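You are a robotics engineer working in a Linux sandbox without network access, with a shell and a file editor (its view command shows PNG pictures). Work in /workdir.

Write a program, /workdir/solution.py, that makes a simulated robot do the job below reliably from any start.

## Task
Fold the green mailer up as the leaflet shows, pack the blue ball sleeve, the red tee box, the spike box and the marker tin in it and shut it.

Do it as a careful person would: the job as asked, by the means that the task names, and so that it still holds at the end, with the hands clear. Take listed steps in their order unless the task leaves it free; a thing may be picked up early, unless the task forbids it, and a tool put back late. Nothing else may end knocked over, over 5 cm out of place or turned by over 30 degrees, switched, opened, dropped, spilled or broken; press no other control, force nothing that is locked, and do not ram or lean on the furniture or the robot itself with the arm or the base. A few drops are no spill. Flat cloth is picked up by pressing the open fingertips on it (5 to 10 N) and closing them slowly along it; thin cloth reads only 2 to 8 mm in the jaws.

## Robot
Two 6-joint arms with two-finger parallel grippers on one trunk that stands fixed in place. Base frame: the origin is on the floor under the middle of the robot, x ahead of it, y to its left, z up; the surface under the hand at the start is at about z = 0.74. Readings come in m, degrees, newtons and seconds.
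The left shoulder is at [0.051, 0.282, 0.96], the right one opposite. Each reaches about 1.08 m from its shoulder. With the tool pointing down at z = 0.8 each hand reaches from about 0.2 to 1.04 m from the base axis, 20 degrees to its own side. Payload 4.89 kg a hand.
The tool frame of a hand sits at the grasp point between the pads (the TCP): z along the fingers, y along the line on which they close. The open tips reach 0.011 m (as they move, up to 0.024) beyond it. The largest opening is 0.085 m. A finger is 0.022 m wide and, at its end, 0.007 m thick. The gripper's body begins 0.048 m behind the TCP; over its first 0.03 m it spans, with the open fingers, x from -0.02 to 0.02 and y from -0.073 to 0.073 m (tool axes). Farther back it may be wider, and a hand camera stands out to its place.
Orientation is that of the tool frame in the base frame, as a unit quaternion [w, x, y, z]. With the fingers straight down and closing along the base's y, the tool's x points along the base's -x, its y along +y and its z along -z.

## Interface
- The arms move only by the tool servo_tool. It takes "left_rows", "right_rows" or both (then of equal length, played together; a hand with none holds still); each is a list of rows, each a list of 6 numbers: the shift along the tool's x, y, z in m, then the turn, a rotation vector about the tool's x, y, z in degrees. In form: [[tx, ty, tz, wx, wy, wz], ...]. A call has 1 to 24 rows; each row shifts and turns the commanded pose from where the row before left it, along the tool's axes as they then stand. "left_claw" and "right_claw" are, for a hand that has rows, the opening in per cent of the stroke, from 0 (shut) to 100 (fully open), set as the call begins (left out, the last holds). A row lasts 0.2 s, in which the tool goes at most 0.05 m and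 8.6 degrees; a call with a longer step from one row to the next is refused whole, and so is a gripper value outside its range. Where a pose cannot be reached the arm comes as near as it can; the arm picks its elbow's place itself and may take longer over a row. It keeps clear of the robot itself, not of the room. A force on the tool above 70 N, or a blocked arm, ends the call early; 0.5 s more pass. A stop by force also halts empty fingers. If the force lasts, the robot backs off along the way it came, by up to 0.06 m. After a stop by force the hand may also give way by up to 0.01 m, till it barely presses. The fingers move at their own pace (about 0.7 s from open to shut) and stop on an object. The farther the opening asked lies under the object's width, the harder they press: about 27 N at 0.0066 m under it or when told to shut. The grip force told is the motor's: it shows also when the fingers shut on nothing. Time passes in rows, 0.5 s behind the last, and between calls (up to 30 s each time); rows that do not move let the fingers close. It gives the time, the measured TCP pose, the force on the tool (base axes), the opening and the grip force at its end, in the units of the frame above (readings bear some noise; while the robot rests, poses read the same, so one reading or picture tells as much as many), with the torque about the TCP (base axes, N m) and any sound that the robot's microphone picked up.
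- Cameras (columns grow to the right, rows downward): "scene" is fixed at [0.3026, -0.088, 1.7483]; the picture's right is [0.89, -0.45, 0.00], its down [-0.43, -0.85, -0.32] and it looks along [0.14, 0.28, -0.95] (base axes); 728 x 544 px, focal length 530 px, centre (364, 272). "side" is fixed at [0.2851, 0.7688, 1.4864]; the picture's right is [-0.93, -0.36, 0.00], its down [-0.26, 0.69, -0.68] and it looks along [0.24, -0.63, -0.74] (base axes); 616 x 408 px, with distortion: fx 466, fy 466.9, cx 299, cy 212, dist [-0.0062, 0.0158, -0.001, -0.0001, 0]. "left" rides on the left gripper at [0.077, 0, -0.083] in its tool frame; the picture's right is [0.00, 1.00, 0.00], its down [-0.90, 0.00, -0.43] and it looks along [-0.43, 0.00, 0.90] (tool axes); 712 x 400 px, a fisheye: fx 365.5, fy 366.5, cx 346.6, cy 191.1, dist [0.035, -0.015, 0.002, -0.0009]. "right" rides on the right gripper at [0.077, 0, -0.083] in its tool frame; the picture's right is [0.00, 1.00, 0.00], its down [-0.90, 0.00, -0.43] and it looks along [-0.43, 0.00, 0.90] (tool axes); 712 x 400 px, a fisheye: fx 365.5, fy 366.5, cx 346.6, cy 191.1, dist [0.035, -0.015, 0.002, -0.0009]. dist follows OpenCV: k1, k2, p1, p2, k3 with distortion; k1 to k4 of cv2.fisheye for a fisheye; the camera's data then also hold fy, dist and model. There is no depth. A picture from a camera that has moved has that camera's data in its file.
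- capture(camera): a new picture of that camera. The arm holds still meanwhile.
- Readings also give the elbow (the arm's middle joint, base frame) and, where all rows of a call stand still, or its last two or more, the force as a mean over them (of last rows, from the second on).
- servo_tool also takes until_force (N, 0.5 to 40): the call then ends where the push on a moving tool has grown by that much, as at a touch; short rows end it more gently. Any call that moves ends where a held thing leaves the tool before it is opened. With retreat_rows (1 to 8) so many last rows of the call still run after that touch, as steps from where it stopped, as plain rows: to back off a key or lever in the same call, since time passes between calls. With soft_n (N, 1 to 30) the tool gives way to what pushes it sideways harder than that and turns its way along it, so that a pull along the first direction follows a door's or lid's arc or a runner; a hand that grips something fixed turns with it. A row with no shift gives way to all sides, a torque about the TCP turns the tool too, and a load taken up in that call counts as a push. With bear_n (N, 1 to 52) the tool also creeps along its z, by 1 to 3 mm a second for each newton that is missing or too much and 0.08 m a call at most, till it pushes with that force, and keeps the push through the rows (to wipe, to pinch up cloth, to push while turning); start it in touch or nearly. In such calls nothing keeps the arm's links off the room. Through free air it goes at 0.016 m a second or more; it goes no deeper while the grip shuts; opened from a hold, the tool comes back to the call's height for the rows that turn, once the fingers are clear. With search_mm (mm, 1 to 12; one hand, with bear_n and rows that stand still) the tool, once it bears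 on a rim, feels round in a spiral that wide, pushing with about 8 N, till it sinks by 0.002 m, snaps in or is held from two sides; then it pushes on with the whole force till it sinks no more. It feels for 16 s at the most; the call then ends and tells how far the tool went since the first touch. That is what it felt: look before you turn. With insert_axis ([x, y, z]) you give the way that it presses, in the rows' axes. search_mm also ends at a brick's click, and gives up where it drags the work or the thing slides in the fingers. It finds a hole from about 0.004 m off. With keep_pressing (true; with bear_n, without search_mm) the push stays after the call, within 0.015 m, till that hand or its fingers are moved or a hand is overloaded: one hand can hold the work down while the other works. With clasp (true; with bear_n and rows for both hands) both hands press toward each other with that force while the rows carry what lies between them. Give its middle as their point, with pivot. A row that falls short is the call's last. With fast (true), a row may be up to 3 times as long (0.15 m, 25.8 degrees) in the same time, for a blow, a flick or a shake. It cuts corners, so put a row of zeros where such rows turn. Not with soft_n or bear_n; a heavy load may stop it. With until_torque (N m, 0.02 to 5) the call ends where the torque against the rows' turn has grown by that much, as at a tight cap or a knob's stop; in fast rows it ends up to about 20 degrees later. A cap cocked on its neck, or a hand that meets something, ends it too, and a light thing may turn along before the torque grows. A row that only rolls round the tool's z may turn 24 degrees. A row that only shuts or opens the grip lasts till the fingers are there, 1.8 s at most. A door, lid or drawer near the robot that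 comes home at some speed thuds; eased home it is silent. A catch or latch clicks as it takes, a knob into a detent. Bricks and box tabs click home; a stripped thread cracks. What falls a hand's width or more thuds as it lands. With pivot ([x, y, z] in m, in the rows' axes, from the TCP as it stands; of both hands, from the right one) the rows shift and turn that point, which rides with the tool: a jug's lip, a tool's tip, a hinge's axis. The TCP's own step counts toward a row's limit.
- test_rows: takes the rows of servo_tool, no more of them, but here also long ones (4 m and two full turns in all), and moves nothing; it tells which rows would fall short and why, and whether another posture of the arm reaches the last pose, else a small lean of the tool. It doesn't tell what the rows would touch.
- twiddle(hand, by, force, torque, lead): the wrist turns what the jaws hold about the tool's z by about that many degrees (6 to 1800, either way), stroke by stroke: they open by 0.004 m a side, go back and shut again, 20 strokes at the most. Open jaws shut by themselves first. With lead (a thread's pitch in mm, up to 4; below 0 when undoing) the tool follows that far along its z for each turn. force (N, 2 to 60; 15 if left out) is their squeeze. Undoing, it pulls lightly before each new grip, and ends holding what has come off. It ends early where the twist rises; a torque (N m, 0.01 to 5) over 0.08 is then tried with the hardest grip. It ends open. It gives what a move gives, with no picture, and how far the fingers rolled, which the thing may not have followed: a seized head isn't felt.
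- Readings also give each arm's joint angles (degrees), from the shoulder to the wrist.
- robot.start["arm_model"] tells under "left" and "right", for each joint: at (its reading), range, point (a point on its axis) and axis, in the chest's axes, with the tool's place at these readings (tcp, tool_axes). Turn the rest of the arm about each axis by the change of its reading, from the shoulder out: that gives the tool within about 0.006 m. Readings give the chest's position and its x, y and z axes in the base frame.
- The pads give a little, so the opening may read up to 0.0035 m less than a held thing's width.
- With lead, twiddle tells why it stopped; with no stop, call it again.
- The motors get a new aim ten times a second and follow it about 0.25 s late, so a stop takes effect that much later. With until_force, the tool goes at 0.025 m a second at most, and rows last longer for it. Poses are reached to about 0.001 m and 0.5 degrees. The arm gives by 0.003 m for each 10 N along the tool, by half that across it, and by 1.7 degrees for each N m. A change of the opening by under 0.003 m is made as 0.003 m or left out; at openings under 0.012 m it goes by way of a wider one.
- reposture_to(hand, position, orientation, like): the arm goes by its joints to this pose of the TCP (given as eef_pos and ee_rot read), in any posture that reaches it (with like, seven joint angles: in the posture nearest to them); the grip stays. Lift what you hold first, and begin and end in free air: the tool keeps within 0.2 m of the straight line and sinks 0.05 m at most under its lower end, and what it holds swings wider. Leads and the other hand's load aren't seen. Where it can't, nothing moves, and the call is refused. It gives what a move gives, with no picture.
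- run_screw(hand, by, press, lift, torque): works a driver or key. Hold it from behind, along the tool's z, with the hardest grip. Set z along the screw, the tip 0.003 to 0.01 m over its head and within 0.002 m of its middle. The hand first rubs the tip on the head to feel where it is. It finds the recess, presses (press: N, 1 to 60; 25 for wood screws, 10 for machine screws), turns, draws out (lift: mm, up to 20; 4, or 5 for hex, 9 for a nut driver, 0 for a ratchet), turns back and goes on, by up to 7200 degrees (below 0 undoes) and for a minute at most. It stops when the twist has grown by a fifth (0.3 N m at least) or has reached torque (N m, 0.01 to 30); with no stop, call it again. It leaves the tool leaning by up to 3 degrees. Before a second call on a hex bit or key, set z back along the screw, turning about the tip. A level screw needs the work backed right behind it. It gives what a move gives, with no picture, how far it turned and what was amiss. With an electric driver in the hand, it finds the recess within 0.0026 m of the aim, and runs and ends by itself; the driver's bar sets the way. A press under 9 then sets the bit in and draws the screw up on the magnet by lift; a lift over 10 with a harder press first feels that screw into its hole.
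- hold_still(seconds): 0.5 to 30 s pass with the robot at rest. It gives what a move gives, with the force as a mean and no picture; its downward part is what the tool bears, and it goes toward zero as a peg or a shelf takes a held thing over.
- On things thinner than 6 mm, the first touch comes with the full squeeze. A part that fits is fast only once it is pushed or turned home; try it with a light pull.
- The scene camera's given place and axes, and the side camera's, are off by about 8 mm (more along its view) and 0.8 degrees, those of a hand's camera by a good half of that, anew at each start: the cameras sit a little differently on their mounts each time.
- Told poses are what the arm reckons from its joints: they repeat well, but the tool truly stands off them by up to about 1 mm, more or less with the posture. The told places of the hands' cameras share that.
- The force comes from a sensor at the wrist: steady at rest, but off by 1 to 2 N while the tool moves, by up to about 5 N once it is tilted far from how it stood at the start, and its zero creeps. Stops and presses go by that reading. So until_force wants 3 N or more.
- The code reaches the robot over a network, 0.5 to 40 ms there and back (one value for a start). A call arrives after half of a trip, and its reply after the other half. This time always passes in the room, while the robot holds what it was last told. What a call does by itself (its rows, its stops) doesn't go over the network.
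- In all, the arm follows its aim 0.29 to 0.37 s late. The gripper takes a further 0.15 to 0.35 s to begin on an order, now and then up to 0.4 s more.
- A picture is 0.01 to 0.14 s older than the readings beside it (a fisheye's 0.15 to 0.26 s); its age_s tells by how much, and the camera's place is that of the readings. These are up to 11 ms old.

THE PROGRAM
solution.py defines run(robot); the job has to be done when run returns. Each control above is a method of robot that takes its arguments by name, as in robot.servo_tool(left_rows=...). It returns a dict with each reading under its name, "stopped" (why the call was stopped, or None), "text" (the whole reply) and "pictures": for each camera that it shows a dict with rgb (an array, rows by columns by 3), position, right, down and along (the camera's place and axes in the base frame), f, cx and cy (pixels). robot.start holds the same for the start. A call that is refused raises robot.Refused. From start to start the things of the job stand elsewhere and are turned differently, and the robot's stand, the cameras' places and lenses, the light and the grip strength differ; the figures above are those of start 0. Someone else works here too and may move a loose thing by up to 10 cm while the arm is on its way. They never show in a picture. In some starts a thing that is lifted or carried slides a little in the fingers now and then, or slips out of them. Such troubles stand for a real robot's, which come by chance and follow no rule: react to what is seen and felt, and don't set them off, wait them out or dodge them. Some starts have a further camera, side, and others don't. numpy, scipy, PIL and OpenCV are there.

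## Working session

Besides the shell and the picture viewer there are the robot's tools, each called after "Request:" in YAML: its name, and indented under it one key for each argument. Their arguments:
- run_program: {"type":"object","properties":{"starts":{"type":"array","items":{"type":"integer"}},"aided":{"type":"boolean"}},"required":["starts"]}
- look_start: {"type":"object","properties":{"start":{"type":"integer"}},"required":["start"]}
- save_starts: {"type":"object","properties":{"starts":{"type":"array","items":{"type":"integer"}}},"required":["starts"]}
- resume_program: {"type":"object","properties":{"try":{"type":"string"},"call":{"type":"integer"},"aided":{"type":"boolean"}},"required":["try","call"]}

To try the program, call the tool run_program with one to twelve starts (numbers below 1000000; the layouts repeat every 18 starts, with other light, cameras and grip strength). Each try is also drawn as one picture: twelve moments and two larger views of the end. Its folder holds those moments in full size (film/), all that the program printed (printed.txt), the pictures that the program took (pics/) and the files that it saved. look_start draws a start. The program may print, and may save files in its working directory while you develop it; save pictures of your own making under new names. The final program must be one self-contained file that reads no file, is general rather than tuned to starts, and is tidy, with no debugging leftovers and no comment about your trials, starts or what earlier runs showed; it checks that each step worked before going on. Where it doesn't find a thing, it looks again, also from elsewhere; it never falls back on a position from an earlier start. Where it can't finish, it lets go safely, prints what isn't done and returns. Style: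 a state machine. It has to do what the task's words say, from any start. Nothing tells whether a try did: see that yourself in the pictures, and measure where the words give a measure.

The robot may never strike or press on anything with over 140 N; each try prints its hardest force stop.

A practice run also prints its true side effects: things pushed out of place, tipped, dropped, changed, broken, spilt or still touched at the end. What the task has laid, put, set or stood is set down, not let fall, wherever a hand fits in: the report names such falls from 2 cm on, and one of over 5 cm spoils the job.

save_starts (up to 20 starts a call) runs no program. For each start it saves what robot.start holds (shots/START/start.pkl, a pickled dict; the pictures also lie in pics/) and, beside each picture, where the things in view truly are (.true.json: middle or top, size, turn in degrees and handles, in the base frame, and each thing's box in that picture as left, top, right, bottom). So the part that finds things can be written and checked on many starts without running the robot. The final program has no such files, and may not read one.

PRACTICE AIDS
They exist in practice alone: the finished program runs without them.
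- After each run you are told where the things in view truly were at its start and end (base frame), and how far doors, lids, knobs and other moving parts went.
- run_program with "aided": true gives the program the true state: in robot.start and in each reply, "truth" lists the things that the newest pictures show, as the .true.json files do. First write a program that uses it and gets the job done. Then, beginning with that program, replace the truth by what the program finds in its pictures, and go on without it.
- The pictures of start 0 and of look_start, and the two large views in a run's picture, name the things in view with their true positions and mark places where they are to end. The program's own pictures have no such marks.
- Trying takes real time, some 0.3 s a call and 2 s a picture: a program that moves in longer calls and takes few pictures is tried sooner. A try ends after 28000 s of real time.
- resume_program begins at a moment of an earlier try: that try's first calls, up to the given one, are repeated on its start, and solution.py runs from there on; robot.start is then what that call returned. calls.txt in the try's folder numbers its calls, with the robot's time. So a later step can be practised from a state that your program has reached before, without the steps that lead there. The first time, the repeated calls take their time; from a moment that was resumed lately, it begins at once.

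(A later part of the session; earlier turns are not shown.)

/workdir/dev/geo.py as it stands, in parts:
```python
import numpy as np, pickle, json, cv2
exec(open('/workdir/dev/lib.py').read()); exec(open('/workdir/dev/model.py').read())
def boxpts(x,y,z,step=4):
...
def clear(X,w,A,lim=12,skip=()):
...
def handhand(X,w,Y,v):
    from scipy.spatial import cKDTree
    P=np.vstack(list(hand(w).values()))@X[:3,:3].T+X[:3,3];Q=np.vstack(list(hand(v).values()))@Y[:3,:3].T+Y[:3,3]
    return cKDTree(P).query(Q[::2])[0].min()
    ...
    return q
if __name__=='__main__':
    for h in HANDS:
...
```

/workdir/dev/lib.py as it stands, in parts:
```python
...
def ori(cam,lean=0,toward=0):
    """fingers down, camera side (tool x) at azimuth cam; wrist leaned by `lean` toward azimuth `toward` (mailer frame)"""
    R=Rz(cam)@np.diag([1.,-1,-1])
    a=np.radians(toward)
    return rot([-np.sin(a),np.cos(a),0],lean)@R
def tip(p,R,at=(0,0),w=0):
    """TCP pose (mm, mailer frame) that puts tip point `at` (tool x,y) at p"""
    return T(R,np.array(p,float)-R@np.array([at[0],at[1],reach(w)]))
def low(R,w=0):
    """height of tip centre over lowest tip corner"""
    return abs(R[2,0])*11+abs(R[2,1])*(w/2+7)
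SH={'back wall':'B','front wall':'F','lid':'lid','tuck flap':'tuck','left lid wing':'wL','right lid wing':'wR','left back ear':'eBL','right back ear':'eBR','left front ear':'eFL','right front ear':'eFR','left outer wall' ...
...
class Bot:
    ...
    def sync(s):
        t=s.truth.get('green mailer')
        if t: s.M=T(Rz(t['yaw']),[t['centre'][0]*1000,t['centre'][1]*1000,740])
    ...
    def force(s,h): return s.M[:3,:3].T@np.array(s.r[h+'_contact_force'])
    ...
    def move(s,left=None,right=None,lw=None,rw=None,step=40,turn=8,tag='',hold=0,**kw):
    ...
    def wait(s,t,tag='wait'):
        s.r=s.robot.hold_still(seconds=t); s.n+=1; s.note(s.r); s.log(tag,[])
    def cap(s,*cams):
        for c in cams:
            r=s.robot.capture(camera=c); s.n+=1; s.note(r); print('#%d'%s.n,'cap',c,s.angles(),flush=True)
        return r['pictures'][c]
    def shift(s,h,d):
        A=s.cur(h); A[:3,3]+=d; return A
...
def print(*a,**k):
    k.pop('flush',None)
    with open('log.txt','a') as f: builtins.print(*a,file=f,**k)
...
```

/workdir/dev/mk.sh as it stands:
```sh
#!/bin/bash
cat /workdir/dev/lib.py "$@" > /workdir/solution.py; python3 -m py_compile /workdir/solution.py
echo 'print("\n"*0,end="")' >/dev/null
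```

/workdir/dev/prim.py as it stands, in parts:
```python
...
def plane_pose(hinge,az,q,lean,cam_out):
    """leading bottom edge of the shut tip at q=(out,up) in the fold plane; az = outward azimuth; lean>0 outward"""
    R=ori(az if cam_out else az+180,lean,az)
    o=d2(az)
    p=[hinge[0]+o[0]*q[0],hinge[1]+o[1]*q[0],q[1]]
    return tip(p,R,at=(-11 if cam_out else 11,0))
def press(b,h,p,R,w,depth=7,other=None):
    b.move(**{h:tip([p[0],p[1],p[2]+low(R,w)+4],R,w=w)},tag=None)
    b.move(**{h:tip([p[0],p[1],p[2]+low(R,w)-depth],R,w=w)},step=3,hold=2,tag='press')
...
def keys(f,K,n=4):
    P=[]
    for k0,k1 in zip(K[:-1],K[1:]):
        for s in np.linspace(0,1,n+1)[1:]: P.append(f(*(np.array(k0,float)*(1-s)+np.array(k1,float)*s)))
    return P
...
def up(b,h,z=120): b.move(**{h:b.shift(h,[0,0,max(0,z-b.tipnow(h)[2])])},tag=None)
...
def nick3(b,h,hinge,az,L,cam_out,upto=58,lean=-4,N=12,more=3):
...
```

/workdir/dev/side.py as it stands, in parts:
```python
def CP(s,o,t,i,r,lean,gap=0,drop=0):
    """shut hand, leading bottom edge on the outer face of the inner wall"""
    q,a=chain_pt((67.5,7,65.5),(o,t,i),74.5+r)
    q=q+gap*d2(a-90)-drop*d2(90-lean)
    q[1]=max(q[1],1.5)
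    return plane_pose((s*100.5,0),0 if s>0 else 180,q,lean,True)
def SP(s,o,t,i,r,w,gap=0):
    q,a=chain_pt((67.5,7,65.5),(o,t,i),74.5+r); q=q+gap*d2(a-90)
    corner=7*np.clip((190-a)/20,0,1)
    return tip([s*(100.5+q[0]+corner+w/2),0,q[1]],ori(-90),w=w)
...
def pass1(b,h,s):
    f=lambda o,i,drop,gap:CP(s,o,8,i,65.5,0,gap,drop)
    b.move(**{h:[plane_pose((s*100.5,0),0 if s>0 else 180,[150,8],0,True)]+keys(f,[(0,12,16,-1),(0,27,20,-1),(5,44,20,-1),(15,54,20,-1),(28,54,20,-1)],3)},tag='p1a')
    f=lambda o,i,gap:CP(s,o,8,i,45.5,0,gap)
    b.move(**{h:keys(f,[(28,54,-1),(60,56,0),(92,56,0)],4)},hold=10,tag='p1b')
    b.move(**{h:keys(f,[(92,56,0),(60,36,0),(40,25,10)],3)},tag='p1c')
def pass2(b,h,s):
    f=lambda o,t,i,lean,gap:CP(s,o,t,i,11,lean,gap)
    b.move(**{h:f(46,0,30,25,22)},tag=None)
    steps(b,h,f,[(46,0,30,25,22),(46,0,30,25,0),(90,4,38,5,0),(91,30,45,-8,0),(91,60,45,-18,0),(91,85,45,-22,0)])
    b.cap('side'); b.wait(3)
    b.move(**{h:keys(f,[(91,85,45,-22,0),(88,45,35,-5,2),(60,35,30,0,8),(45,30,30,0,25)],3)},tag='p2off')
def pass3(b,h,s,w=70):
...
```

View /workdir/runs/030_start40/film.png

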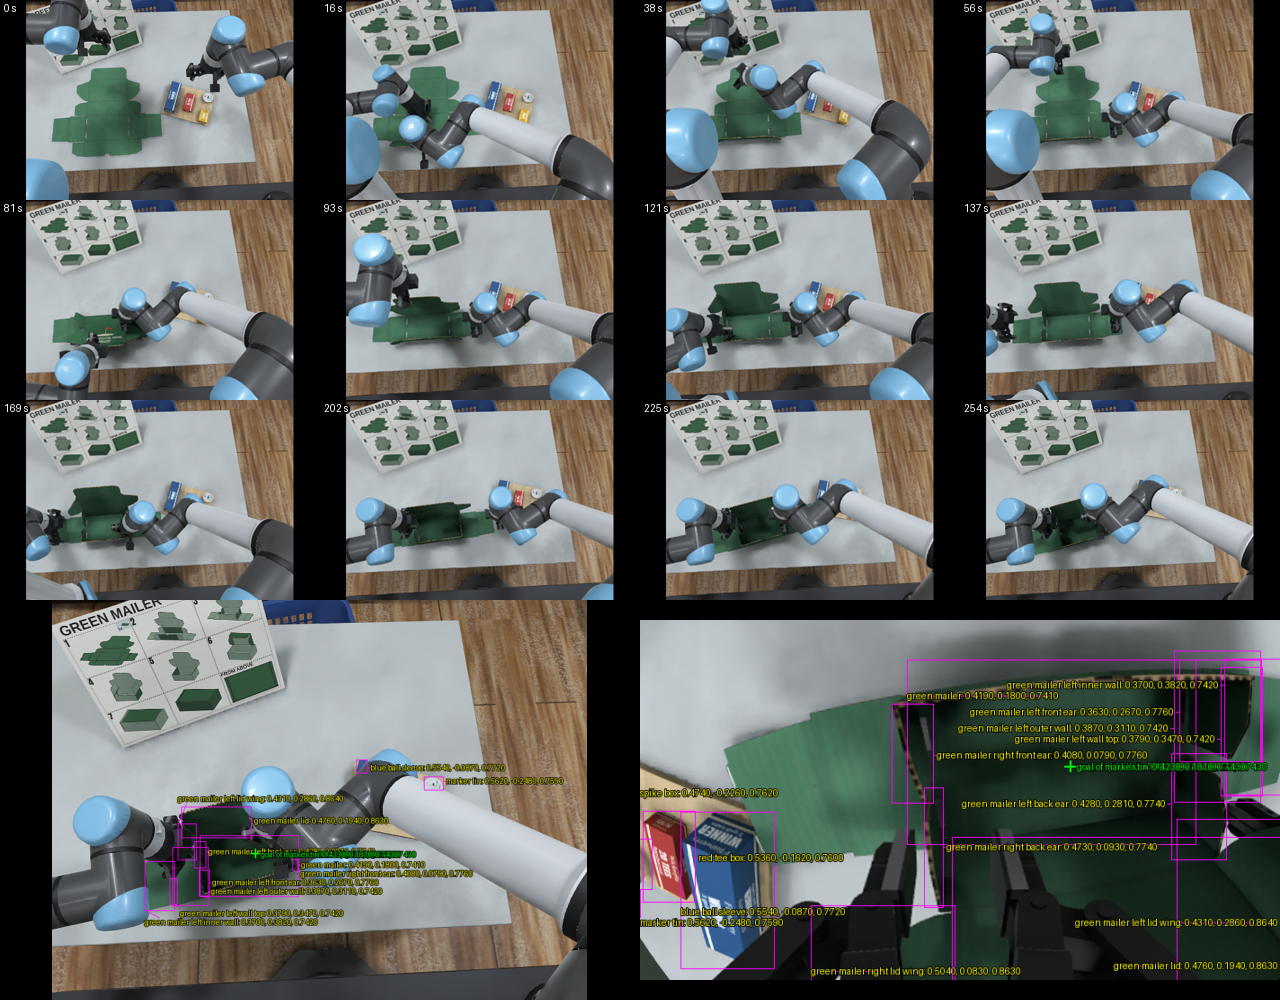

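```bash
cd /workdir/runs; for s in 40 58; do cut -c1-150 030_start$s/log.txt | grep -E "edge|lift|#.* F t|wait|back|Bpress|press|ear|off| up " | head -52 | sed 's/ w0//;s/ t0//'; echo; done
```

```text
#3 press t8 L [14.5 22.9  8.7] F[ 3.9 -7.3 42.9] | 0 0 1 y-0
#5 edge t10 R [  28.2 -133.8    0.3] F[ -1.6 -10.9   1.2] | 0 0 1 y-0 (l43)
#6 edge+ t11 R [  28.3 -131.9    0.4] F[  0.7 -14.9   2.6] | 0 2 1 y-0 (l42)
#7 edge+ t12 R [  28.8 -130.3    0.4] F[  1.8 -18.8   3.8] | 0 4 1 y1 (l41)
#8 edge+ t13 R [  29.2 -129.3    0.6] F[  1.4 -20.5   3. ] | 0 5 1 y1 (l40)
#9 edge+ t14 R [  29.1 -128.5    0.7] F[  1.3 -22.    3.2] | 0 5 1 y1 (l39)
#10 lift t16 R [ 28.3 -96.5  57.2] F[  4.6 -14.8  16.6] F=58 | 0 6 1 y1 (l38)
#12 F t21 R [ 27.5 -21.8  30.5] F[ 2.9 -8.5 14. ] F=144 eFL=-17 eFR=-17 | 0 6 1 y1 (l38)
#13 wait t30 F=147 eFL=-28 eFR=-28 | 0 6 1 y1 (l39) (r11)
#14 back t32 R [ 27.8 -79.   55.9] F[ 0.3  0.4 -0.1] F=87 eFL=-13 eFR=-13 | 0 6 1 y1 (l39)
#18 press t42 R [ -0.4 185.    8. ] F[ 4.7 -3.4 21.6] | 0 0 2 y0
#20 edge t44 L [-20.6 305.2   2.5] F[ 0.1 11.1  0.4] | 0 0 2 y0 (r23)
#21 edge+ t45 L [-22.3 303.2   2.7] F[-3.1 17.6 -0.1] tuck=2 | 1 -2 2 y0 (r25)
#22 edge+ t46 L [-22.8 301.9   2.8] F[-3.8 19.8  0.6] | 1 -3 2 y1 (r25)
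#23 edge+ t47 L [-22.8 300.6   2.7] F[-3.5 19.9  0.4] | 2 -4 2 y1 (r25)
#24 edge+ t48 L [-22.5 299.1   2.9] F[-5.1 19.8  0.2] | 2 -5 2 y1 (r25)
#25 lift t50 L [-22.3 270.   53.6] F[-3.3  9.5  9.3] tuck=59 | 2 -6 2 y1 (r24)
#29 press t59 R [194.4   0.4   3.9] F[ 3.1 -4.1 21.6] w86 | 2 -4 2 y1
#35 Bpress t72 L [-10.4 -98.1 132.9] F[-1.5 -4.8  5.2] w3 R [65.  22.6 31.2] F[ 1.  13.4 25.5] B=144 lid=2 tuck=-39 eBR=-12 | 1 -0 1 y0
#36 wait t81 B=152 lid=-11 tuck=-34 eBR=-44 | 1 -0 1 y0 (l5) (r17)
#37 off t83 L [-10.8 -80.6 152. ] F[-0.  -0.3  1.7] w3 R [ 65.1  28.1 105.9] F[-0.4 -0.3 -0.1] B=138 lid=-0 tuck=-32 eBR=-21 | 1 2 1 y0
#40 press t87 R [195.    0.5   4. ] F[ 2.2 -3.5 21.6] w86 | -0 -1 1 y0 (l3)
#43 up t93 L [ -9.8  49.5 272.3] F[-0.2 -0.6 -0.2] w50 | -0 0 2 y0 (r22)
#47 ear t102 L [-65.1  31.6  27.1] F[-1.5 -1.5  1.4] B=78 wL=92 eBL=158 oL=-2 oR=2 | 1 -4 7 y1 t3 (r22)
#48 wait t111 | 1 -3 7 y1 t3 (r22)
#49 off t114 L [-146.3   17.   116.5] F[ 1.9 -1.2  0.6] wL=53 eBL=94 oL=-0 oR=0 | 1 -3 2 y1 (r21)
#51 ear t121 L [-65.  -30.   26.4] F[0.7 0.6 0.9] F=82 eFL=152 | -0 -2 2 y0 (r21)
#52 wait t129 | -0 -2 2 y0 (r21)
#53 off t132 L [-147.9  -18.2  117.3] F[ 1.2 -0.6  0.4] eFL=90 | -0 -2 2 y0 (r21)
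#57 press t140 L [-195.7    0.8    4.4] F[ 3.9 -3.3 24. ] w86 | -0 -2 2 y0
#60 ear t150 R [64.3 32.1 26.1] F[1.4 0.1 1. ] B=80 eBR=154 | -0 0 2 y0 (l24)
#61 wait t158 | -0 0 2 y0 (l24)
#62 off t162 R [145.8  18.8 115.4] F[0.1 0.8 0.9] eBR=91 | -0 0 2 y0 (l25)
#64 ear t169 R [ 64.4 -29.8  25.5] F[0.1 1.4 0.3] F=80 eFR=157 | 0 1 2 y1 (l24)
#65 wait t177 | 0 1 2 y1 (l25)
#66 off t180 R [148.  -17.1 115.8] F[-0.6  0.1  0.9] eFR=93 | 0 1 2 y1 (l24)
#68 F up t185 R [ 19.9 -63.8  50.8] F[ 1.1 -6.   1.2] F=92 | -1 4 2 y1 (l24)
#69 F off t188 R [ 19.6 140.4 214.4] F[-0.3  0.3  0.3] | -1 4 2 y1 (l24)
#70 B up t191 R [ 19.4  37.5 213.4] F[-0.5  1.3  0.5] B=92 lid=7 tuck=9 | -1 4 2 y1 (l24)
#71 B off t193 R [150.5 -19.9 278.8] F[-0.5  0.   0.4] F=88 tuck=5 | -1 4 2 y1 (l23)
#76 press t200 L [-46.9  -5.4  54.4] F[-2.3 -1.   5.1] tR? iR? | 52 -11 1 y3 stopped in row 15 (left hand): the force on the tool passed its lim
#79 edge t204 R [251.2   0.6   0.2] F[ 6.3 -1.4  5. ] | 0 0 1 y0 (l6)
#80 lift t207 R [242.3   0.6  30.9] F[ 5.  -0.5  1.3] wL=93 eBL=98 oR=3 tR=10 iR=10 | -4 1 1 y0 (l5)
#81 lift t208 R [220.8   0.5  54.2] F[ 4.4 -2.1  3.3] wL=101 eBL=102 oR=-0 tR=24 iR=28 | -6 2 1 y0 (l5)
#93 wait t233 tR? iR? | 19 -1 1 y9
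#94 p2off t235 R [184.7  -0.2  72.1] F[-0.4  0.   0.4] wL=64 oL=0 | 19 -2 1 y10

#3 press t8 L [15.1 22.   8.3] F[-5.  -8.4 44.3] | 0 0 1 y-0
#5 edge t10 R [  27.8 -134.1    0.8] F[  0.2 -10.7   3.1] | 0 0 1 y-0 (l45)
#6 edge+ t11 R [  28.1 -132.9    0.7] F[  0.8 -12.5   2.7] | 0 1 1 y-0 (l44)
#7 lift t13 R [  28.2 -101.9   57.4] F[  3.1 -11.2   9.6] F=57 | 0 2 1 y1 (l42)
#9 F t18 R [ 27.3 -21.4  29.2] F[  5.1 -12.9  21.1] F=148 eFL=-28 eFR=-28 | 0 2 1 y1 (l42)
#10 wait t27 F=156 eFL=-64 eFR=-64 | 0 3 1 y1 (l43) (r8)
#11 back t29 R [ 28.  -78.8  56. ] F[-0.1  0.4 -0.1] F=93 eFL=-35 eFR=-35 | 0 3 1 y1 (l42)
#15 press t38 R [  0.1 185.7   8.8] F[ 4.4 -4.5 24.4] | 0 0 2 y0
#17 edge t41 L [-19.5 304.6   1.2] F[ 1.5 11.7  0. ] | 0 0 2 y0 (r26)
#18 edge+ t42 L [-19.9 304.2   2. ] F[ 0.6 13.7  0.5] | 0 0 2 y0 (r26)
#19 lift t44 L [-20.  272.3  49.1] F[ 0.8 -0.1 -0.1] tuck=4 | 1 -1 2 y0 (r25)
#22 edge t48 L [-19.8 304.1   1.5] F[ 0.2 10.   0.5] | 1 -1 2 y0 (r26)
#23 edge+ t48 L [-19.9 304.    1.6] F[ 0.9 13.1  0.6] | 1 -1 2 y0 (r26)
#24 lift t51 L [-20.1 273.9  49.8] F[-0.6  5.   1.8] tuck=61 | 1 -1 2 y0 (r26)
#27 edge t54 L [-19.6 300.2   0.1] F[ 0.7 -0.2 -0.6] | 1 -1 2 y0 (r25)
#28 edge+ t55 L [-19.5 298.7   1.2] F[-0.7  5.   1.7] | 1 -1 2 y0 (r25)
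#29 edge+ t56 L [-19.5 297.1   3.6] F[0.6 8.7 3.8] tuck=31 | 1 -1 2 y0 (r26)
#30 edge+ t57 L [-19.4 296.4   5. ] F[ 1.3 11.8  5.8] | 1 -1 2 y0 (r26)
#31 edge+ t58 L [-19.7 296.1   5.6] F[ 1.8 13.7  7.2] tuck=33 | 1 -1 2 y0 (r26)
#32 lift t60 L [-19.1 263.5  48.6] F[-0.6  2.5 -1.5] tuck=72 | 1 -1 2 y0 (r26)
#37 press t69 R [194.6   1.2   4.6] F[ 3.  -5.  24.1] w86 | 1 -1 2 y0
#43 Bpress t82 L [ -10.3 -103.7  124.8] F[-0.8 -4.6  4.9] w3 R [65.7 22.7 31.1] F[ 4.6 12.8 30.9] B=145 lid=5 tuck=-43 eBR=-14 | 0 1 1 y0
#44 wait t92 B=157 F=84 lid=-14 tuck=-35 eBR=-62 | -0 0 1 y0 (l3) (r16)
#45 off t93 L [ -9.6 -80.4 152.3] F[0.9 0.3 0.9] w3 R [ 65.5  27.6 104.9] F[ 0.3 -0.   1. ] B=137 lid=-0 tuck=-32 eBR=-31 | 0 2 1 y0
#48 press t98 R [194.6   0.9   4.7] F[ 3.9 -5.3 24.5] w86 | 0 0 2 y0
#51 up t104 L [ -9.8  50.2 272.5] F[ 0.2 -0.7 -0.2] w50 | 0 0 2 y0 (r25)
#55 ear t113 L [-63.9  31.3  26.8] F[-0.5  0.8  0.9] B=79 wL=93 eBL=158 oL=-2 | 1 -3 7 y1 t2 (r25)
#56 wait t121 | 1 -3 7 y1 t2 (r24)
#57 off t125 L [-145.8   17.8  117.3] F[-1.4  0.4  1. ] wL=54 eBL=94 oL=-0 | 1 -3 2 y1 (r24)
#59 ear t131 L [-64.7 -31.   26.4] F[-1.3  0.1  0.9] F=88 eFL=-38 | 2 10 2 y-2 (r22)
#60 wait t140 | 2 10 2 y-2 (r22)
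#61 off t143 L [-148.1  -18.4  117.2] F[-0.7 -0.4  0.7] | 2 10 2 y-2 (r22)
#65 press t150 L [-194.7    2.2    3. ] F[ 5.1  2.9 18.5] w86 | 2 10 2 y-2
#68 ear t160 R [65.  31.5 29.2] F[ 7.4 -1.5  3.3] wR=55 eBR=122 | -25 1 4 y2 t1 (l17)
#69 wait t168 | -25 1 4 y2 t1 (l17) (r7)
#70 off t171 R [146.4  17.6 116.5] F[-0.5 -1.3  0.7] wR=30 eBR=72 | -23 -8 2 y-1 (l17)
#72 ear t178 R [ 64.6 -30.4  26.7] F[-0.2 -0.   0.6] F=90 eFR=-32 | -24 -6 2 y-1 (l17)
#73 wait t186 | -24 -6 2 y-1 (l17)
#74 off t189 R [148.9 -18.  116.9] F[-0.4 -0.5  0.3] | -24 -6 2 y-1 (l18)
#76 F up t194 R [ 20.4 -62.1  52.8] F[ 0.5 -1.1  0.4] B=82 F=103 | -24 -6 2 y-1 (l18)
#77 F off t197 R [ 20.7 139.9 215.3] F[ 0.4 -0.1  0.6] F=93 | -24 -6 2 y-1 (l17)
#78 B up t199 R [ 20.5  37.  215.6] F[0.4 0.6 0.3] lid=5 tuck=5 | -24 -6 2 y-1 (l17)
#79 B off t202 R [150.  -19.5 280.8] F[ 0.3 -0.1 -0.1] B=92 | -24 -6 2 y-1 (l18)
#84 press t209 L [-45.   -1.8  11.6] F[-11.9   5.4  41.1] w3 B=85 F=95 lid=54 tuck=-140 wL=29 eBL=82 eFL=-47 oL=42 tL=-2 tR? iR? | 64 -121 74 y-46 t42
#87 edge t212 R [226.9  33.2  38.4] F[0.3 0.2 0.1] F=97 lid=52 wL=33 eBL=90 eFL=-68 iR? | 3 -15 69 y-11 t42 (l32) right hand out of reach, approach
#88 edge+ t213 R [226.9  33.2  38.4] F[0.1 0.4 0.1] iR? | 3 -15 69 y-11 t42 (l31) right hand out of reach, approached as far as the arm can: row 1 
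#89 edge+ t214 R [226.9  33.2  38.4] F[0.4 0.3 0.1] eBL=92 iR? | 3 -15 69 y-11 t42 (l31) right hand out of reach, approached as far as the arm can:
#90 edge+ t215 R [226.9  33.2  38.4] F[0.2 0.4 0.1] iR? | 3 -15 69 y-11 t42 (l31) right hand out of reach, approached as far as the arm can: row 1 
#91 lift t216 R [226.9  33.2  38.4] F[ 0.   0.  -0.1] eBL=94 iR? | 3 -15 69 y-11 t42 (l31) right hand out of reach, approached as far as the arm ca
#94 edge t218 R [226.9  33.2  38.4] F[0.1 0.  0.1] F=99 eBL=97 iR? | 3 -15 69 y-11 t42 (l30) right hand out of reach, approached as far as the arm 
#95 edge+ t219 R [226.9  33.2  38.4] F[0.4 0.1 0.1] iR? | 3 -15 69 y-11 t42 (l29) right hand out of reach, approached as far as the arm can: row 1 
#96 edge+ t220 R [226.9  33.2  38.4] F[0.1 0.1 0. ] eBL=99 iR? | 3 -15 69 y-11 t42 (l29) right hand out of reach, approached as far as the arm can:
```

```bash
cd /workdir/dev; cat > e17.py <<'E'
def run(robot):
    b=Bot(robot); b.watch=['tR','iR']; h='right'; s=1
    R=ori(-135,12,-135)
    b.move(left=[b.shift('left',[-10,0,30]),tip([-200,-90,110],ori(180)),tip([-40,-70,110],R),tip([-40,-10,110],R)],step=49,tag='l')
    b.move(lw=0,right=[plane_pose((s*175,0),0,[72,110],-4,True)],step=49,hold=2,tag='go')
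    press(b,'left',[-40,-10,3],R,0,9); b.sync()
    nick3(b,h,(s*175,0),0,65.5,True,N=9,more=2)
    pass1(b,h,s); pass2(b,h,s); pass3(b,h,s)
    b.last={}; b.cap('side','right')
E
./mk.sh model.py prim.py side.py e17.py; sed -n 72,77p ../runs/030_start4/calls.txt
```

```text
72 192.5 s servo_tool
73 194.9 s servo_tool
74 194.9 s capture
75 196.2 s servo_tool
76 197.8 s servo_tool
77 199.1 s servo_tool
```

Request:
resume_program:
  try: "030_start4"
  call: 74
  aided: true

```text
start 4: the program ran to its end; ended at 260 s after 38 calls; force stops 0; side effects: prize box is still touched; picture: runs/031_start4/film.png
truly, at the start (base frame, m): green mailer middle [0.429, 0.252, 0.741], turned -90.0 degrees; blue ball sleeve middle [0.549, -0.045, 0.772], turned -19.0 degrees; green mailer inside top [0.433, 0.252, 0.743], turned -90.0 degrees; red tee box middle [0.524, -0.119, 0.76], turned -19.0 degrees; spike box middle [0.457, -0.178, 0.762], turned -19.0 degrees; marker tin middle [0.543, -0.207, 0.759], turned -19.0 degrees; prize goods board middle [0.524, -0.119, 0.744], turned -19.0 degrees; green mailer back wall middle [0.519, 0.252, 0.741], turned to -0.0 degrees (shut 90.0, open 0.0); green mailer right back ear middle [0.518, 0.13, 0.741], turned to 0.0 degrees (shut 90.0, open 0.0); green mailer lid middle [0.608, 0.253, 0.741], turned to -0.0 degrees (shut 90.0, open 0.0); green mailer right lid wing middle [0.608, 0.138, 0.741], turned to 0.0 degrees (shut 90.0, open 0.0); green mailer right outer wall middle [0.43, 0.118, 0.741], turned to -0.0 degrees (shut 90.0, open 0.0); green mailer right wall top middle [0.43, 0.081, 0.741], turned to 0.0 degrees (shut 90.0, open 0.0); green mailer left back ear middle [0.517, 0.375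, 0.741], turned to 0.0 degrees (shut 90.0, open 0.0); green mailer tuck flap middle [0.692, 0.253, 0.741], turned to -0.0 degrees (shut 90.0, open 0.0); green mailer right inner wall middle [0.43, 0.044, 0.741], turned to 0.0 degrees (shut 90.0, open 0.0)
truly, at the end (base frame, m): green mailer middle [0.432, 0.255, 0.741], turned -87.0 degrees; blue ball sleeve middle [0.549, -0.045, 0.772], turned -19.0 degrees; green mailer inside top [0.436, 0.255, 0.743], turned -87.0 degrees; red tee box middle [0.524, -0.119, 0.76], turned -19.0 degrees; spike box middle [0.457, -0.178, 0.762], turned -19.0 degrees; marker tin middle [0.543, -0.207, 0.759], turned -19.0 degrees; green mailer right inner wall middle [0.438, 0.142, 0.814], turned to 60.7 degrees (shut 90.0, open 0.0); green mailer left front ear middle [0.391, 0.35, 0.777], turned to 88.9 degrees (shut 90.0, open 0.0); green mailer front wall middle [0.371, 0.251, 0.774], turned to 81.4 degrees (shut 90.0, open 0.0); green mailer right lid wing middle [0.5, 0.144, 0.863], turned to -0.8 degrees (shut 90.0, open 0.0); green mailer left back ear middle [0.46, 0.352, 0.775], turned to 93.8 degrees (shut 90.0, open 0.0); green mailer right wall top middle [0.439, 0.112, 0.797], turned to 43.3 degrees (shut 90.0, open 0.0); green mailer back wall middle [0.49, 0.258, 0.775], turned to 86.9 degrees (shut 90.0, open 0.0); green mailer right front ear middle [0.401, 0.154, 0.777], turned to 87.6 degrees (shut 90.0, open 0.0); green mailer right back ear middle [0.47, 0.159, 0.775], turned to 89.6 degrees (shut 90.0, open 0.0); green mailer right outer wall middle [0.438, 0.133, 0.768], turned to 51.1 degrees (shut 90.0, open 0.0)
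truly, parts that move: green mailer back wall turns from 90 (shut) to 0 (open) degrees: -0 at the start, -0 to 149 on the way, 86.9 at the end; green mailer right back ear turns from 90 (shut) to 0 (open) degrees: 0 at the start, -31.2 to 152.5 on the way, 89.6 at the end; green mailer lid turns from 90 (shut) to 0 (open) degrees: -0 at the start, -11 to 9.4 on the way, 1.1 at the end; green mailer right lid wing turns from 90 (shut) to 0 (open) degrees: 0 at the start, -0.8 to 0.2 on the way, -0.8 at the end; green mailer right outer wall turns from 90 (shut) to 0 (open) degrees: -0 at the start, -1.3 to 90.6 on the way, 51.1 at the end; green mailer right wall top turns from 90 (shut) to 0 (open) degrees: 0 at the start, -0.6 to 78.1 on the way, 43.3 at the end; green mailer left back ear turns from 90 (shut) to 0 (open) degrees: 0 at the start, -14.3 to 158.3 on the way, 93.8 at the end; green mailer tuck flap turns from 90 (shut) to 0 (open) degrees: -0 at the start, -39.7 to 89.5 on the way, 5.4 at the end
```

```bash
cd /workdir/runs; cut -c1-190 031_start4/log.txt | sed 's/ t0//'
```

```text
#1 l t198 L [-42.1 -16.2 117. ] F[1.  0.5 0.3] w85 B=89 F=89 tuck=5 wL=53 eBL=94 eFL=89 eFR=93 tR? iR? | -0 0 1 y0
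#2 go t200 R [258.2  -0.5 110.4] F[-0.1  0.5  0.1] w0 L [-40.2 -14.1 103.6] F[1.3 0.3 0.6] w0 tR? | -0 0 1 y0
#4 press t203 L [-39.5 -14.3   4.6] F[ 1.2 -6.4 42.6] w0 F=82 tR? | -0 -1 1 y0
#7 edge t207 R [250.8  -1.8   0.8] F[3.5 1.5 2.9] w0 | 0 0 1 y0 (l43)
#8 edge+ t208 R [250.6  -1.7   0.9] F[9.8 1.2 4.3] w0 | 0 0 1 y0 (l43)
#9 lift t210 R [243.   -2.   32.7] F[11.8 -0.6  3.2] w0 tR=13 iR=15 | 0 0 1 y0 (l42)
#10 lift t212 R [219.4  -1.3  57. ] F[ 5.6 -0.3  5.8] w0 tR=11 iR=48 | 0 0 1 y0 (l43)
#11 free t213 R [261.   -1.3  60. ] F[-0.2  0.3  0.3] w0 tR=-0 iR=20 | 0 0 1 y0 (l43)
#12 p1a t217 R [178.1  -1.3  82.8] F[ 1.7 -0.2  0.1] w0 oR=25 tR=14 iR=53 | -1 0 1 y0 (l43)
#13 p1b t221 R [67.3 -1.3 96.1] F[0.2 0.8 1.4] w0 B=87 oR=89 tR=12 | -1 1 1 y0 (l43)
#14 p1c t223 R [192.7  -1.   90.6] F[-0.6  0.2  0.2] w0 oR=45 tR=1 iR=29 | -1 1 1 y0 (l43)
#16 (46, 0, 30, 25, 0) t227 R [166.8  -0.9  60.5] F[ 0.7  0.4 -0.8] w0 | -1 1 1 y0 (l43)
#17 (90, 4, 38, 5, 0) t229 R [105.2  -1.6  84.8] F[ 1.2 -0.2  0.5] w0 eBR=90 oR=90 tR=3 iR=30 | -1 1 1 y0 (l43)
#18 (91, 30, 45, -8, 0) t230 R [98.1 -0.6 82.3] F[4.3 1.4 4.2] w0 eBR=97 tR=15 iR=51 | -1 1 1 y0 (l43)
#19 (91, 60, 45, -18, 0) t232 R [92.9 -0.2 76.7] F[0.5 0.8 6.7] w0 tR=40 iR=56 | -1 1 1 y0 (l43)
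#20 (91, 85, 45, -22, 0) t233 R [93.1 -0.3 71.1] F[-0.   1.7  8.9] w0 eBR=90 tR=71 iR=43 | -1 1 1 y0 (l42)
#21 cap side | -1 1 1 y0
#22 wait t237 oR=89 tR=74 iR=41 | -1 1 1 y0 (l43) (r9)
#23 p2off t239 R [184.3  -1.5  73.2] F[-0.2 -0.1 -0.3] w0 oR=50 tR=40 iR=30 | -1 1 1 y0 (l43)
#25 at t244 R [184.5  -1.2 106.1] F[0.2 0.7 0.3] w70 | -1 1 1 y0 (l43)
#26 (50, 38, 30, 42, 0) t245 R [168.3  -1.1  98.3] F[ 0.4  0.2 -0.4] w70 | -1 1 1 y0 (l43)
#27 (90, 60, 45, 42, 0) t247 R [88.4 -0.7 63.8] F[0.8 0.6 1. ] w70 oR=90 tR=61 iR=41 | -1 1 1 y0 (l43)
#28 (92, 88, 45, 42, 0) t249 R [94.9 -1.5 41. ] F[-0.3  0.5  2.1] w70 tR=75 iR=57 | -1 1 1 y0 (l43)
#29 (91, 90, 60, 42, 0) t250 R [104.5  -1.5  33.3] F[-2.1  0.   1.1] w71 eFR=89 oR=88 tR=78 iR=69 | -1 1 1 y0 (l43)
#30 sq34 t252 R [94.  -1.  29.3] F[-0.8  0.9  0.7] w34 tR=76 iR=82 | -1 1 1 y0 (l42)
#31 sq22 t253 R [94.2 -1.1 26.7] F[-1.6 -0.5  1. ] w22 iR=91 | -1 1 1 y0 (l43)
#32 sq14 t254 R [94.6 -1.1 26.1] F[-6.2  1.   2.4] w16 tR=74 iR=98 | -1 1 1 y0 (l44)
#33 shut t255 R [97.4 -0.8 26.4] F[-0.7  0.4  5.9] w9 oR=90 tR=69 iR=111 | -1 1 1 y0 (l42)
#34 cap side | -1 1 1 y0
#35 open t259 R [97.5 -1.5 27.7] F[-1.5  0.3  0.7] w31 tR=65 iR=100 | -1 1 1 y0 (l43)
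#37 cap side B=87 F=81 eBL=94 eBR=90 eFL=89 eFR=88 oR=51 tR=43 iR=61 | -1 1 1 y0
#38 cap right | -1 1 1 y0
```

```bash
cd /workdir/dev; cat > e17.py <<'E'
def ang(b,k):
    for n,kk in SH.items():
        if kk==k: return b.truth['green mailer '+n]['now']
def pass2b(b,h,s):
    f=lambda o,t,i,lean,gap:CP(s,o,t,i,11,lean,gap)
    b.move(**{h:[f(46,0,30,25,22),f(46,0,30,25,0)]+keys(f,[(46,0,30,25,0),(90,4,38,5,0),(91,30,45,-8,0),(91,60,45,-18,0),(91,85,45,-22,0)],3)},tag='p2')
    for k in range(5):
        b.move(**{h:b.shift(h,[0.3*s,0,-1.5])},tag='deeper')
        if ang(b,'tR')>93 or b.force(h)[2]>25: break
    b.wait(3)
    b.move(**{h:keys(f,[(91,95,45,-22,0),(88,55,35,-5,2),(60,45,30,0,8),(45,40,30,0,25)],2)},tag='p2off')
def pass3b(b,h,s,zs,w=70):
    f=lambda o,t,i,r,gap:SP(s,o,t,i,r,w,gap)
    up(b,h,150)
    t,i=ang(b,'tR'),ang(b,'iR')
    A=f(50,t,i,42,18); Z=A.copy(); Z[2,3]+=60
    b.move(**{h:[Z,A],h[0]+'w':w},step=49,tag='at')
    b.move(**{h:keys(f,[(50,t,i,42,18),(50,t,i,42,0),(90,t+22,i+10,42,0),(92,92,i+15,42,0),(91,92,max(65,i+18),42,0)],3)},tag='in')
    for (ww,ui),z in zip(((34,77),(22,84),(14,89),(11,91.5)),zs):
        b.move(**{h:tip([s*(ui+ww/2),0,z],ori(-90),w=ww),h[0]+'w':ww},hold=1,step=5,tag='sq%d'%ww)
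    b.move(**{h:b.shift(h,[0,0,-5]),h[0]+'w':8},hold=1,step=2,tag='shut')
    b.move(**{h:b.shift(h,[0,0,-5])},hold=1,step=2,tag='drag')
    b.move(**{h[0]+'w':0},hold=3,tag='hard')
    b.move(**{h[0]+'w':40},hold=3,tag='open')
    up(b,h,100); b.last={}; b.cap('side')
def run(robot):
    b=Bot(robot); b.watch=['tR','iR']; h='right'; s=1
    R=ori(-90)
    b.move(left=b.shift('left',[0,0,40]),tag='l')
    b.move(left=[tip([-200,-90,110],ori(180)),tip([-45,-70,110],R),tip([-45,-6,110],R)],lw=0,right=[plane_pose((s*175,0),0,[72,110],-4,True)],step=49,tag='l')
    press(b,'left',[-45,-6,3],R,0,8); b.sync()
    nick3(b,h,(s*175,0),0,65.5,True,N=9,more=2)
    pass1(b,h,s); pass2b(b,h,s); pass3b(b,h,s,(29,27,25,23))
    if ang(b,'oR')<80: pass3b(b,h,s,(25,20,17,15))
    b.cap('right')
E
./mk.sh model.py prim.py side.py e17.py
```

```text
(no output)
```

Request:
resume_program:
  try: "030_start4"
  call: 74
  aided: true

```text
start 4: the program ran to its end; ended at 276 s after 49 calls; force stops 1, the hardest at 70 N; side effects: prize box is still touched; prize box right front ear is still touched; picture: runs/032_start4/film.png
truly, at the start (base frame, m): green mailer middle [0.429, 0.252, 0.741], turned -90.0 degrees; blue ball sleeve middle [0.549, -0.045, 0.772], turned -19.0 degrees; green mailer inside top [0.433, 0.252, 0.743], turned -90.0 degrees; red tee box middle [0.524, -0.119, 0.76], turned -19.0 degrees; spike box middle [0.457, -0.178, 0.762], turned -19.0 degrees; marker tin middle [0.543, -0.207, 0.759], turned -19.0 degrees; prize goods board middle [0.524, -0.119, 0.744], turned -19.0 degrees; green mailer back wall middle [0.519, 0.252, 0.741], turned to -0.0 degrees (shut 90.0, open 0.0); green mailer right back ear middle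 [0.518, 0.13, 0.741], turned to 0.0 degrees (shut 90.0, open 0.0); green mailer lid middle [0.608, 0.253, 0.741], turned to -0.0 degrees (shut 90.0, open 0.0); green mailer right lid wing middle [0.608, 0.138, 0.741], turned to 0.0 degrees (shut 90.0, open 0.0); green mailer right outer wall middle [0.43, 0.118, 0.741], turned to -0.0 degrees (shut 90.0, open 0.0); green mailer right wall top middle [0.43, 0.081, 0.741], turned to 0.0 degrees (shut 90.0, open 0.0); green mailer left back ear middle [0.517, 0.375, 0.741], turned to 0.0 degrees (shut 90.0, open 0.0); green mailer tuck flap middle [0.692, 0.253, 0.741], turned to -0.0 degrees (shut 90.0, open 0.0); green mailer right inner wall middle [0.43, 0.044, 0.741], turned to 0.0 degrees (shut 90.0, open 0.0)
truly, at the end (base frame, m): green mailer middle [0.442, 0.362, 0.741], turned -86.0 degrees; blue ball sleeve middle [0.549, -0.045, 0.772], turned -19.0 degrees; green mailer inside top [0.446, 0.362, 0.743], turned -86.0 degrees; red tee box middle [0.524, -0.119, 0.76], turned -19.0 degrees; spike box middle [0.457, -0.178, 0.762], turned -19.0 degrees; marker tin middle [0.543, -0.207, 0.759], turned -19.0 degrees; green mailer right front ear middle [0.412, 0.257, 0.777], turned to 79.2 degrees (shut 90.0, open 0.0); green mailer right inner wall middle [0.452, 0.208, 0.826], turned to 42.3 degrees (shut 90.0, open 0.0); green mailer right outer wall middle [0.45, 0.237, 0.765], turned to 44.6 degrees (shut 90.0, open 0.0); green mailer right back ear middle [0.485, 0.267, 0.777], turned to 89.9 degrees (shut 90.0, open 0.0); green mailer front wall middle [0.381, 0.358, 0.774], turned to 81.6 degrees (shut 90.0, open 0.0); green mailer right wall top middle [0.452, 0.211, 0.791], turned to 1.5 degrees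 (shut 90.0, open 0.0); green mailer back wall middle [0.504, 0.366, 0.775], turned to 81.3 degrees (shut 90.0, open 0.0); green mailer right lid wing middle [0.525, 0.252, 0.862], turned to -1.1 degrees (shut 90.0, open 0.0); green mailer lid middle [0.517, 0.366, 0.862], turned to -0.6 degrees (shut 90.0, open 0.0); green mailer left front ear middle [0.4, 0.457, 0.777], turned to 88.5 degrees (shut 90.0, open 0.0)
truly, parts that move: green mailer back wall turns from 90 (shut) to 0 (open) degrees: -0 at the start, -0 to 89.3 on the way, 81.3 at the end; green mailer right back ear turns from 90 (shut) to 0 (open) degrees: 0 at the start, 0 to 90.2 on the way, 89.9 at the end; green mailer lid turns from 90 (shut) to 0 (open) degrees: -0 at the start, -0.9 to 1.3 on the way, -0.6 at the end; green mailer right lid wing turns from 90 (shut) to 0 (open) degrees: 0 at the start, -1.1 to 0 on the way, -1.1 at the end; green mailer right outer wall turns from 90 (shut) to 0 (open) degrees: -0 at the start, -0.1 to 90.4 on the way, 44.6 at the end; green mailer right wall top turns from 90 (shut) to 0 (open) degrees: 0 at the start, -0.5 to 13.5 on the way, 1.5 at the end; green mailer left back ear turns from 90 (shut) to 0 (open) degrees: 0 at the start, 0 to 93.9 on the way, 93.6 at the end; green mailer tuck flap turns from 90 (shut) to 0 (open) degrees: -0 at the start, -0 to 5.4 on the way, 5.4 at the end
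```

```bash
cd /workdir/runs; cut -c1-190 032_start4/log.txt | sed 's/ t0//'
```

```text
#1 l t196 L [-196.3    5.7   36.7] F[ 0.5 -0.  -0.5] w85 B=89 F=89 tuck=5 wL=53 eBL=94 eFL=89 tR? iR? | -0 -1 1 y0
#2 l t200 L [-45.3  -9.  103.6] F[ 0.3 -0.3  0.5] w0 R [257.9  -0.9 110.5] F[0.  0.3 0.1] w0 tR? | -0 -1 1 y0
#4 press t203 L [-44.2  -9.1   2.2] F[-1.3 -7.4 39. ] w0 eFR=93 tR? | -0 -1 1 y0
#7 edge t207 R [251.   -2.2   0.7] F[5.3 1.4 3.3] w0 | 0 0 1 y0 (l39)
#8 edge+ t208 R [250.9  -2.1   0.8] F[6.2 0.5 4. ] w0 | 0 0 1 y0 (l39)
#9 lift t210 R [243.4  -1.9  33.1] F[11.3 -1.1  3. ] w0 tR=14 iR=15 | 0 0 1 y0 (l39)
#10 lift t212 R [219.8  -1.7  56.8] F[5.9 0.2 6.2] w0 tR=10 iR=49 | 0 0 1 y0 (l39)
#11 free t213 R [261.8  -1.6  60.1] F[-0.5  0.6  0. ] w0 tR=-0 iR=20 | 0 0 1 y0 (l39)
#12 p1a t217 R [177.5  -1.2  82.7] F[ 2.4 -0.3  0.3] w0 eBR=90 oR=25 tR=13 iR=54 | 0 0 1 y0 (l39)
#13 p1b t221 R [ 71.7   4.7 102.7] F[27.1  6.7 15. ] w0 B=87 oL=2 oR=85 tR=11 iR=52 | -9 14 4 y8 t1 (l45)
   STOP 14 stopped in row 2 (left hand): the force on the tool passed its limit at 70 N (the readings are from after the stop); the commanded pose is now the measured one
#14 p1c t222 R [ 74.    2.  101.1] F[ 0.5 -0.   0.8] w0 B=83 oL=0 oR=90 tR=7 iR=42 | -10 13 1 y8 stopped in row 2 (left hand): the force on the tool passed its limit at 70 N (the readings
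   STOP 15 None
#15 p2 t225 R [93.2 -0.1 77.4] F[0.1 0.1 0.8] w0 oR=70 tR=4 iR=34 | -48 16 1 y4 right hand out of reach, approached as far as the arm can: row 14 (row 14: the arm would meet the other arm
#16 deeper t226 R [93.1 -0.3 75.4] F[0.4 0.4 1.3] w0 | -48 16 1 y4
#17 deeper t227 R [93.2 -0.  74.5] F[0.6 0.7 1.1] w0 | -48 16 1 y4
#18 deeper t228 R [94.5  0.2 72.8] F[0.3 0.2 0.5] w0 | -51 16 1 y4
#19 deeper t229 R [94.5  0.  71.8] F[0.4 0.5 0.9] w0 | -51 16 1 y4
#20 deeper t230 R [94.7  0.  70.4] F[0.1 0.3 0.6] w0 | -51 16 1 y4
#21 wait t234 | -51 16 1 y4
#22 p2off t236 R [179.5  -1.1  77.7] F[0.  0.3 0.2] w0 oR=45 tR=1 iR=27 | -53 15 1 y3
#24 at t240 R [217.8  -0.3  94.9] F[0.1 0.2 0.7] w70 | -53 15 1 y3
#25 in t243 R [110.4  -0.3  29.3] F[0.2 0.1 0.8] w70 B=82 oR=69 iR=28 | -84 19 1 y0
#26 sq34 t245 R [93.9 -0.4 28.5] F[ 1.1 -0.1  0.2] w34 oR=66 iR=30 | -96 20 1 y-1
#27 sq22 t246 R [94.7 -0.8 26.7] F[ 0.6 -0.   0. ] w22 | -96 20 1 y-1
#28 sq14 t248 R [96.2 -0.4 24.5] F[-0.1  0.3  0.1] w14 oR=63 | -98 20 1 y-1
#29 sq11 t249 R [95.9 -0.3 22.5] F[-0.3  0.2  0.5] w11 | -98 20 1 y-1
#30 shut t251 R [96.2 -0.5 17.4] F[0.2 0.2 0.5] w8 | -99 20 1 y-1
#31 drag t252 R [96.4 -0.5 12.6] F[0.1 0.5 0.2] w8 eFR=89 | -100 20 1 y-1
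#32 hard t254 R [96.4 -0.5 12.9] F[0.5 0.9 0.5] w0 oR=62 | -100 20 1 y-1
#33 open t256 R [96.5 -0.6 14.4] F[0.5 1.  0.2] w40 oR=64 iR=29 | -101 20 1 y-1
#35 cap side B=82 F=88 eBR=90 eFL=89 eFR=87 oR=49 tR=2 iR=27 | -101 20 1 y-1
#37 at t260 R [217.8  -0.4  94.5] F[0.1 0.2 0.7] w70 oR=45 | -101 20 1 y-1
#38 in t263 R [109.6  -0.2  29.8] F[0.7 1.1 1. ] w70 F=85 eFR=76 oR=33 tR=5 iR=71 | -108 19 2 y0
#39 sq34 t265 R [93.6 -0.6 24.1] F[1.1 0.1 0.1] w34 oR=40 iR=64 | -108 18 2 y0
#40 sq22 t266 R [94.9 -0.2 19.3] F[0.5 0.7 0.2] w22 F=83 eFR=78 oR=42 iR=62 | -107 18 2 y0
#41 sq14 t267 R [95.  -0.2 16.1] F[0.5 0.2 0.2] w14 oR=43 iR=60 | -107 18 2 y0
#42 sq11 t268 R [96.4  0.2 14.5] F[-0.1  0.4  1. ] w11 | -107 18 2 y0
#43 shut t270 R [96.4 -0.1  9.9] F[0.5 0.3 0.6] w8 | -107 18 2 y0
#44 drag t271 R [96.5  0.1  4.7] F[0.9 0.8 1.1] w8 | -107 18 2 y0
#45 hard t273 R [96.6 -0.   5. ] F[0.6 0.4 0.1] w0 | -107 18 2 y0
#46 open t275 R [96.3  0.   5.5] F[0.6 0.8 0. ] w40 eFR=80 oR=51 tR=3 iR=52 | -107 17 2 y1
#48 cap side B=81 F=82 eBR=90 eFL=88 eFR=79 oR=45 tR=2 iR=42 | -107 17 1 y1
#49 cap right | -107 17 1 y1
```

```bash
cd /workdir/dev; cat > t2.py <<'E'
exec(open('geo.py').read().split("if __name__")[0].replace("exec(open('/workdir/dev/lib.py').read())","exec(open('/workdir/dev/lib.py').read().split('import builtins')[0])")); exec(open('prim.py').read()); exec(open('side.py').read())
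A=dict(B=89,F=89,eBL=94,eFL=89,eBR=90,eFR=90,wL=53,tuck=5)
RP=[(CP(1,92,8,56,45.5,0),0),(CP(1,91,85,45,11,-22),0),(CP(1,91,85,45,11,-10),0),(SP(1,92,88,45,42,70),70),(SP(1,90,60,45,42,70),70)]
for cam,lean,tw,u,v in [(-135,12,-135,-40,-10),(-135,12,180,-45,0),(-135,15,180,-45,-2),(-150,15,180,-45,-5),(-120,15,180,-45,0),(-90,15,180,-45,0),(-90,20,180,-40,0),(180,10,180,-45,-9)]:
    X=tip([u,v,3+low(ori(cam,lean,tw))],ori(cam,lean,tw))
    print(cam,lean,tw,u,v,clear(X,0,A,8,skip=('base',)),[round(handhand(X,0,Y,w)) for Y,w in RP])
for Y,w in RP: print(clear(Y,w,A,8))
E
python3 t2.py
```

```text
-135 12 -135 -40 -10 {'pad+:table': np.float64(3.0), 'pad-:table': np.float64(3.0), 'link:F': np.float64(-1.1)} [60, 4, 54, 39, 34]
-135 12 180 -45 0 {'pad+:table': np.float64(3.0), 'pad-:table': np.float64(4.0), 'link:lid': np.float64(6.9), 'link:eBL': np.float64(0.4), 'link:wL': np.float64(-1.5), 'body:lid': np.float64(5.8), 'body:wL': np.float64(4.3)} [67, 10, 66, 45, 39]
-135 15 180 -45 -2 {'pad+:table': np.float64(3.0), 'pad-:table': np.float64(4.3), 'link:eBL': np.float64(-1.4), 'link:wL': np.float64(-1.2), 'body:lid': np.float64(7.8), 'body:wL': np.float64(1.5)} [72, 24, 76, 50, 44]
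-150 15 180 -45 -5 {'pad+:table': np.float64(3.0), 'pad-:table': np.float64(3.9), 'link:lid': np.float64(1.1), 'link:eBL': np.float64(-0.0), 'link:wL': np.float64(-1.4), 'body:wL': np.float64(-0.7)} [77, 25, 75, 56, 50]
-120 15 180 -45 0 {'pad+:table': np.float64(3.0), 'pad-:table': np.float64(4.6), 'link:eBL': np.float64(-1.4), 'link:wL': np.float64(-1.2), 'body:wL': np.float64(-1.5)} [64, 24, 75, 39, 33]
-90 15 180 -45 0 {'pad+:table': np.float64(3.0), 'pad-:table': np.float64(4.8), 'link:eBL': np.float64(0.4), 'link:eFL': np.float64(0.5), 'body:wL': np.float64(-1.2)} [63, 25, 74, 37, 31]
-90 20 180 -40 0 {'pad+:table': np.float64(3.0), 'pad-:table': np.float64(5.4), 'link:eBL': np.float64(-0.9), 'link:eFL': np.float64(-0.1), 'body:wL': np.float64(-1.4)} [65, 47, 76, 40, 34]
180 10 180 -45 -9 {'pad+:table': np.float64(3.0), 'pad-:table': np.float64(3.0), 'link:F': np.float64(2.7), 'link:lid': np.float64(3.3), 'cam:wL': np.float64(4.7)} [67, 4, 58, 59, 53]
{'link:lid': np.float64(0.5), 'link:tuck': np.float64(-1.0)}
{'link:lid': np.float64(-1.1)}
{'link:lid': np.float64(-1.0), 'link:wR': np.float64(-0.9)}
{}
{}
```

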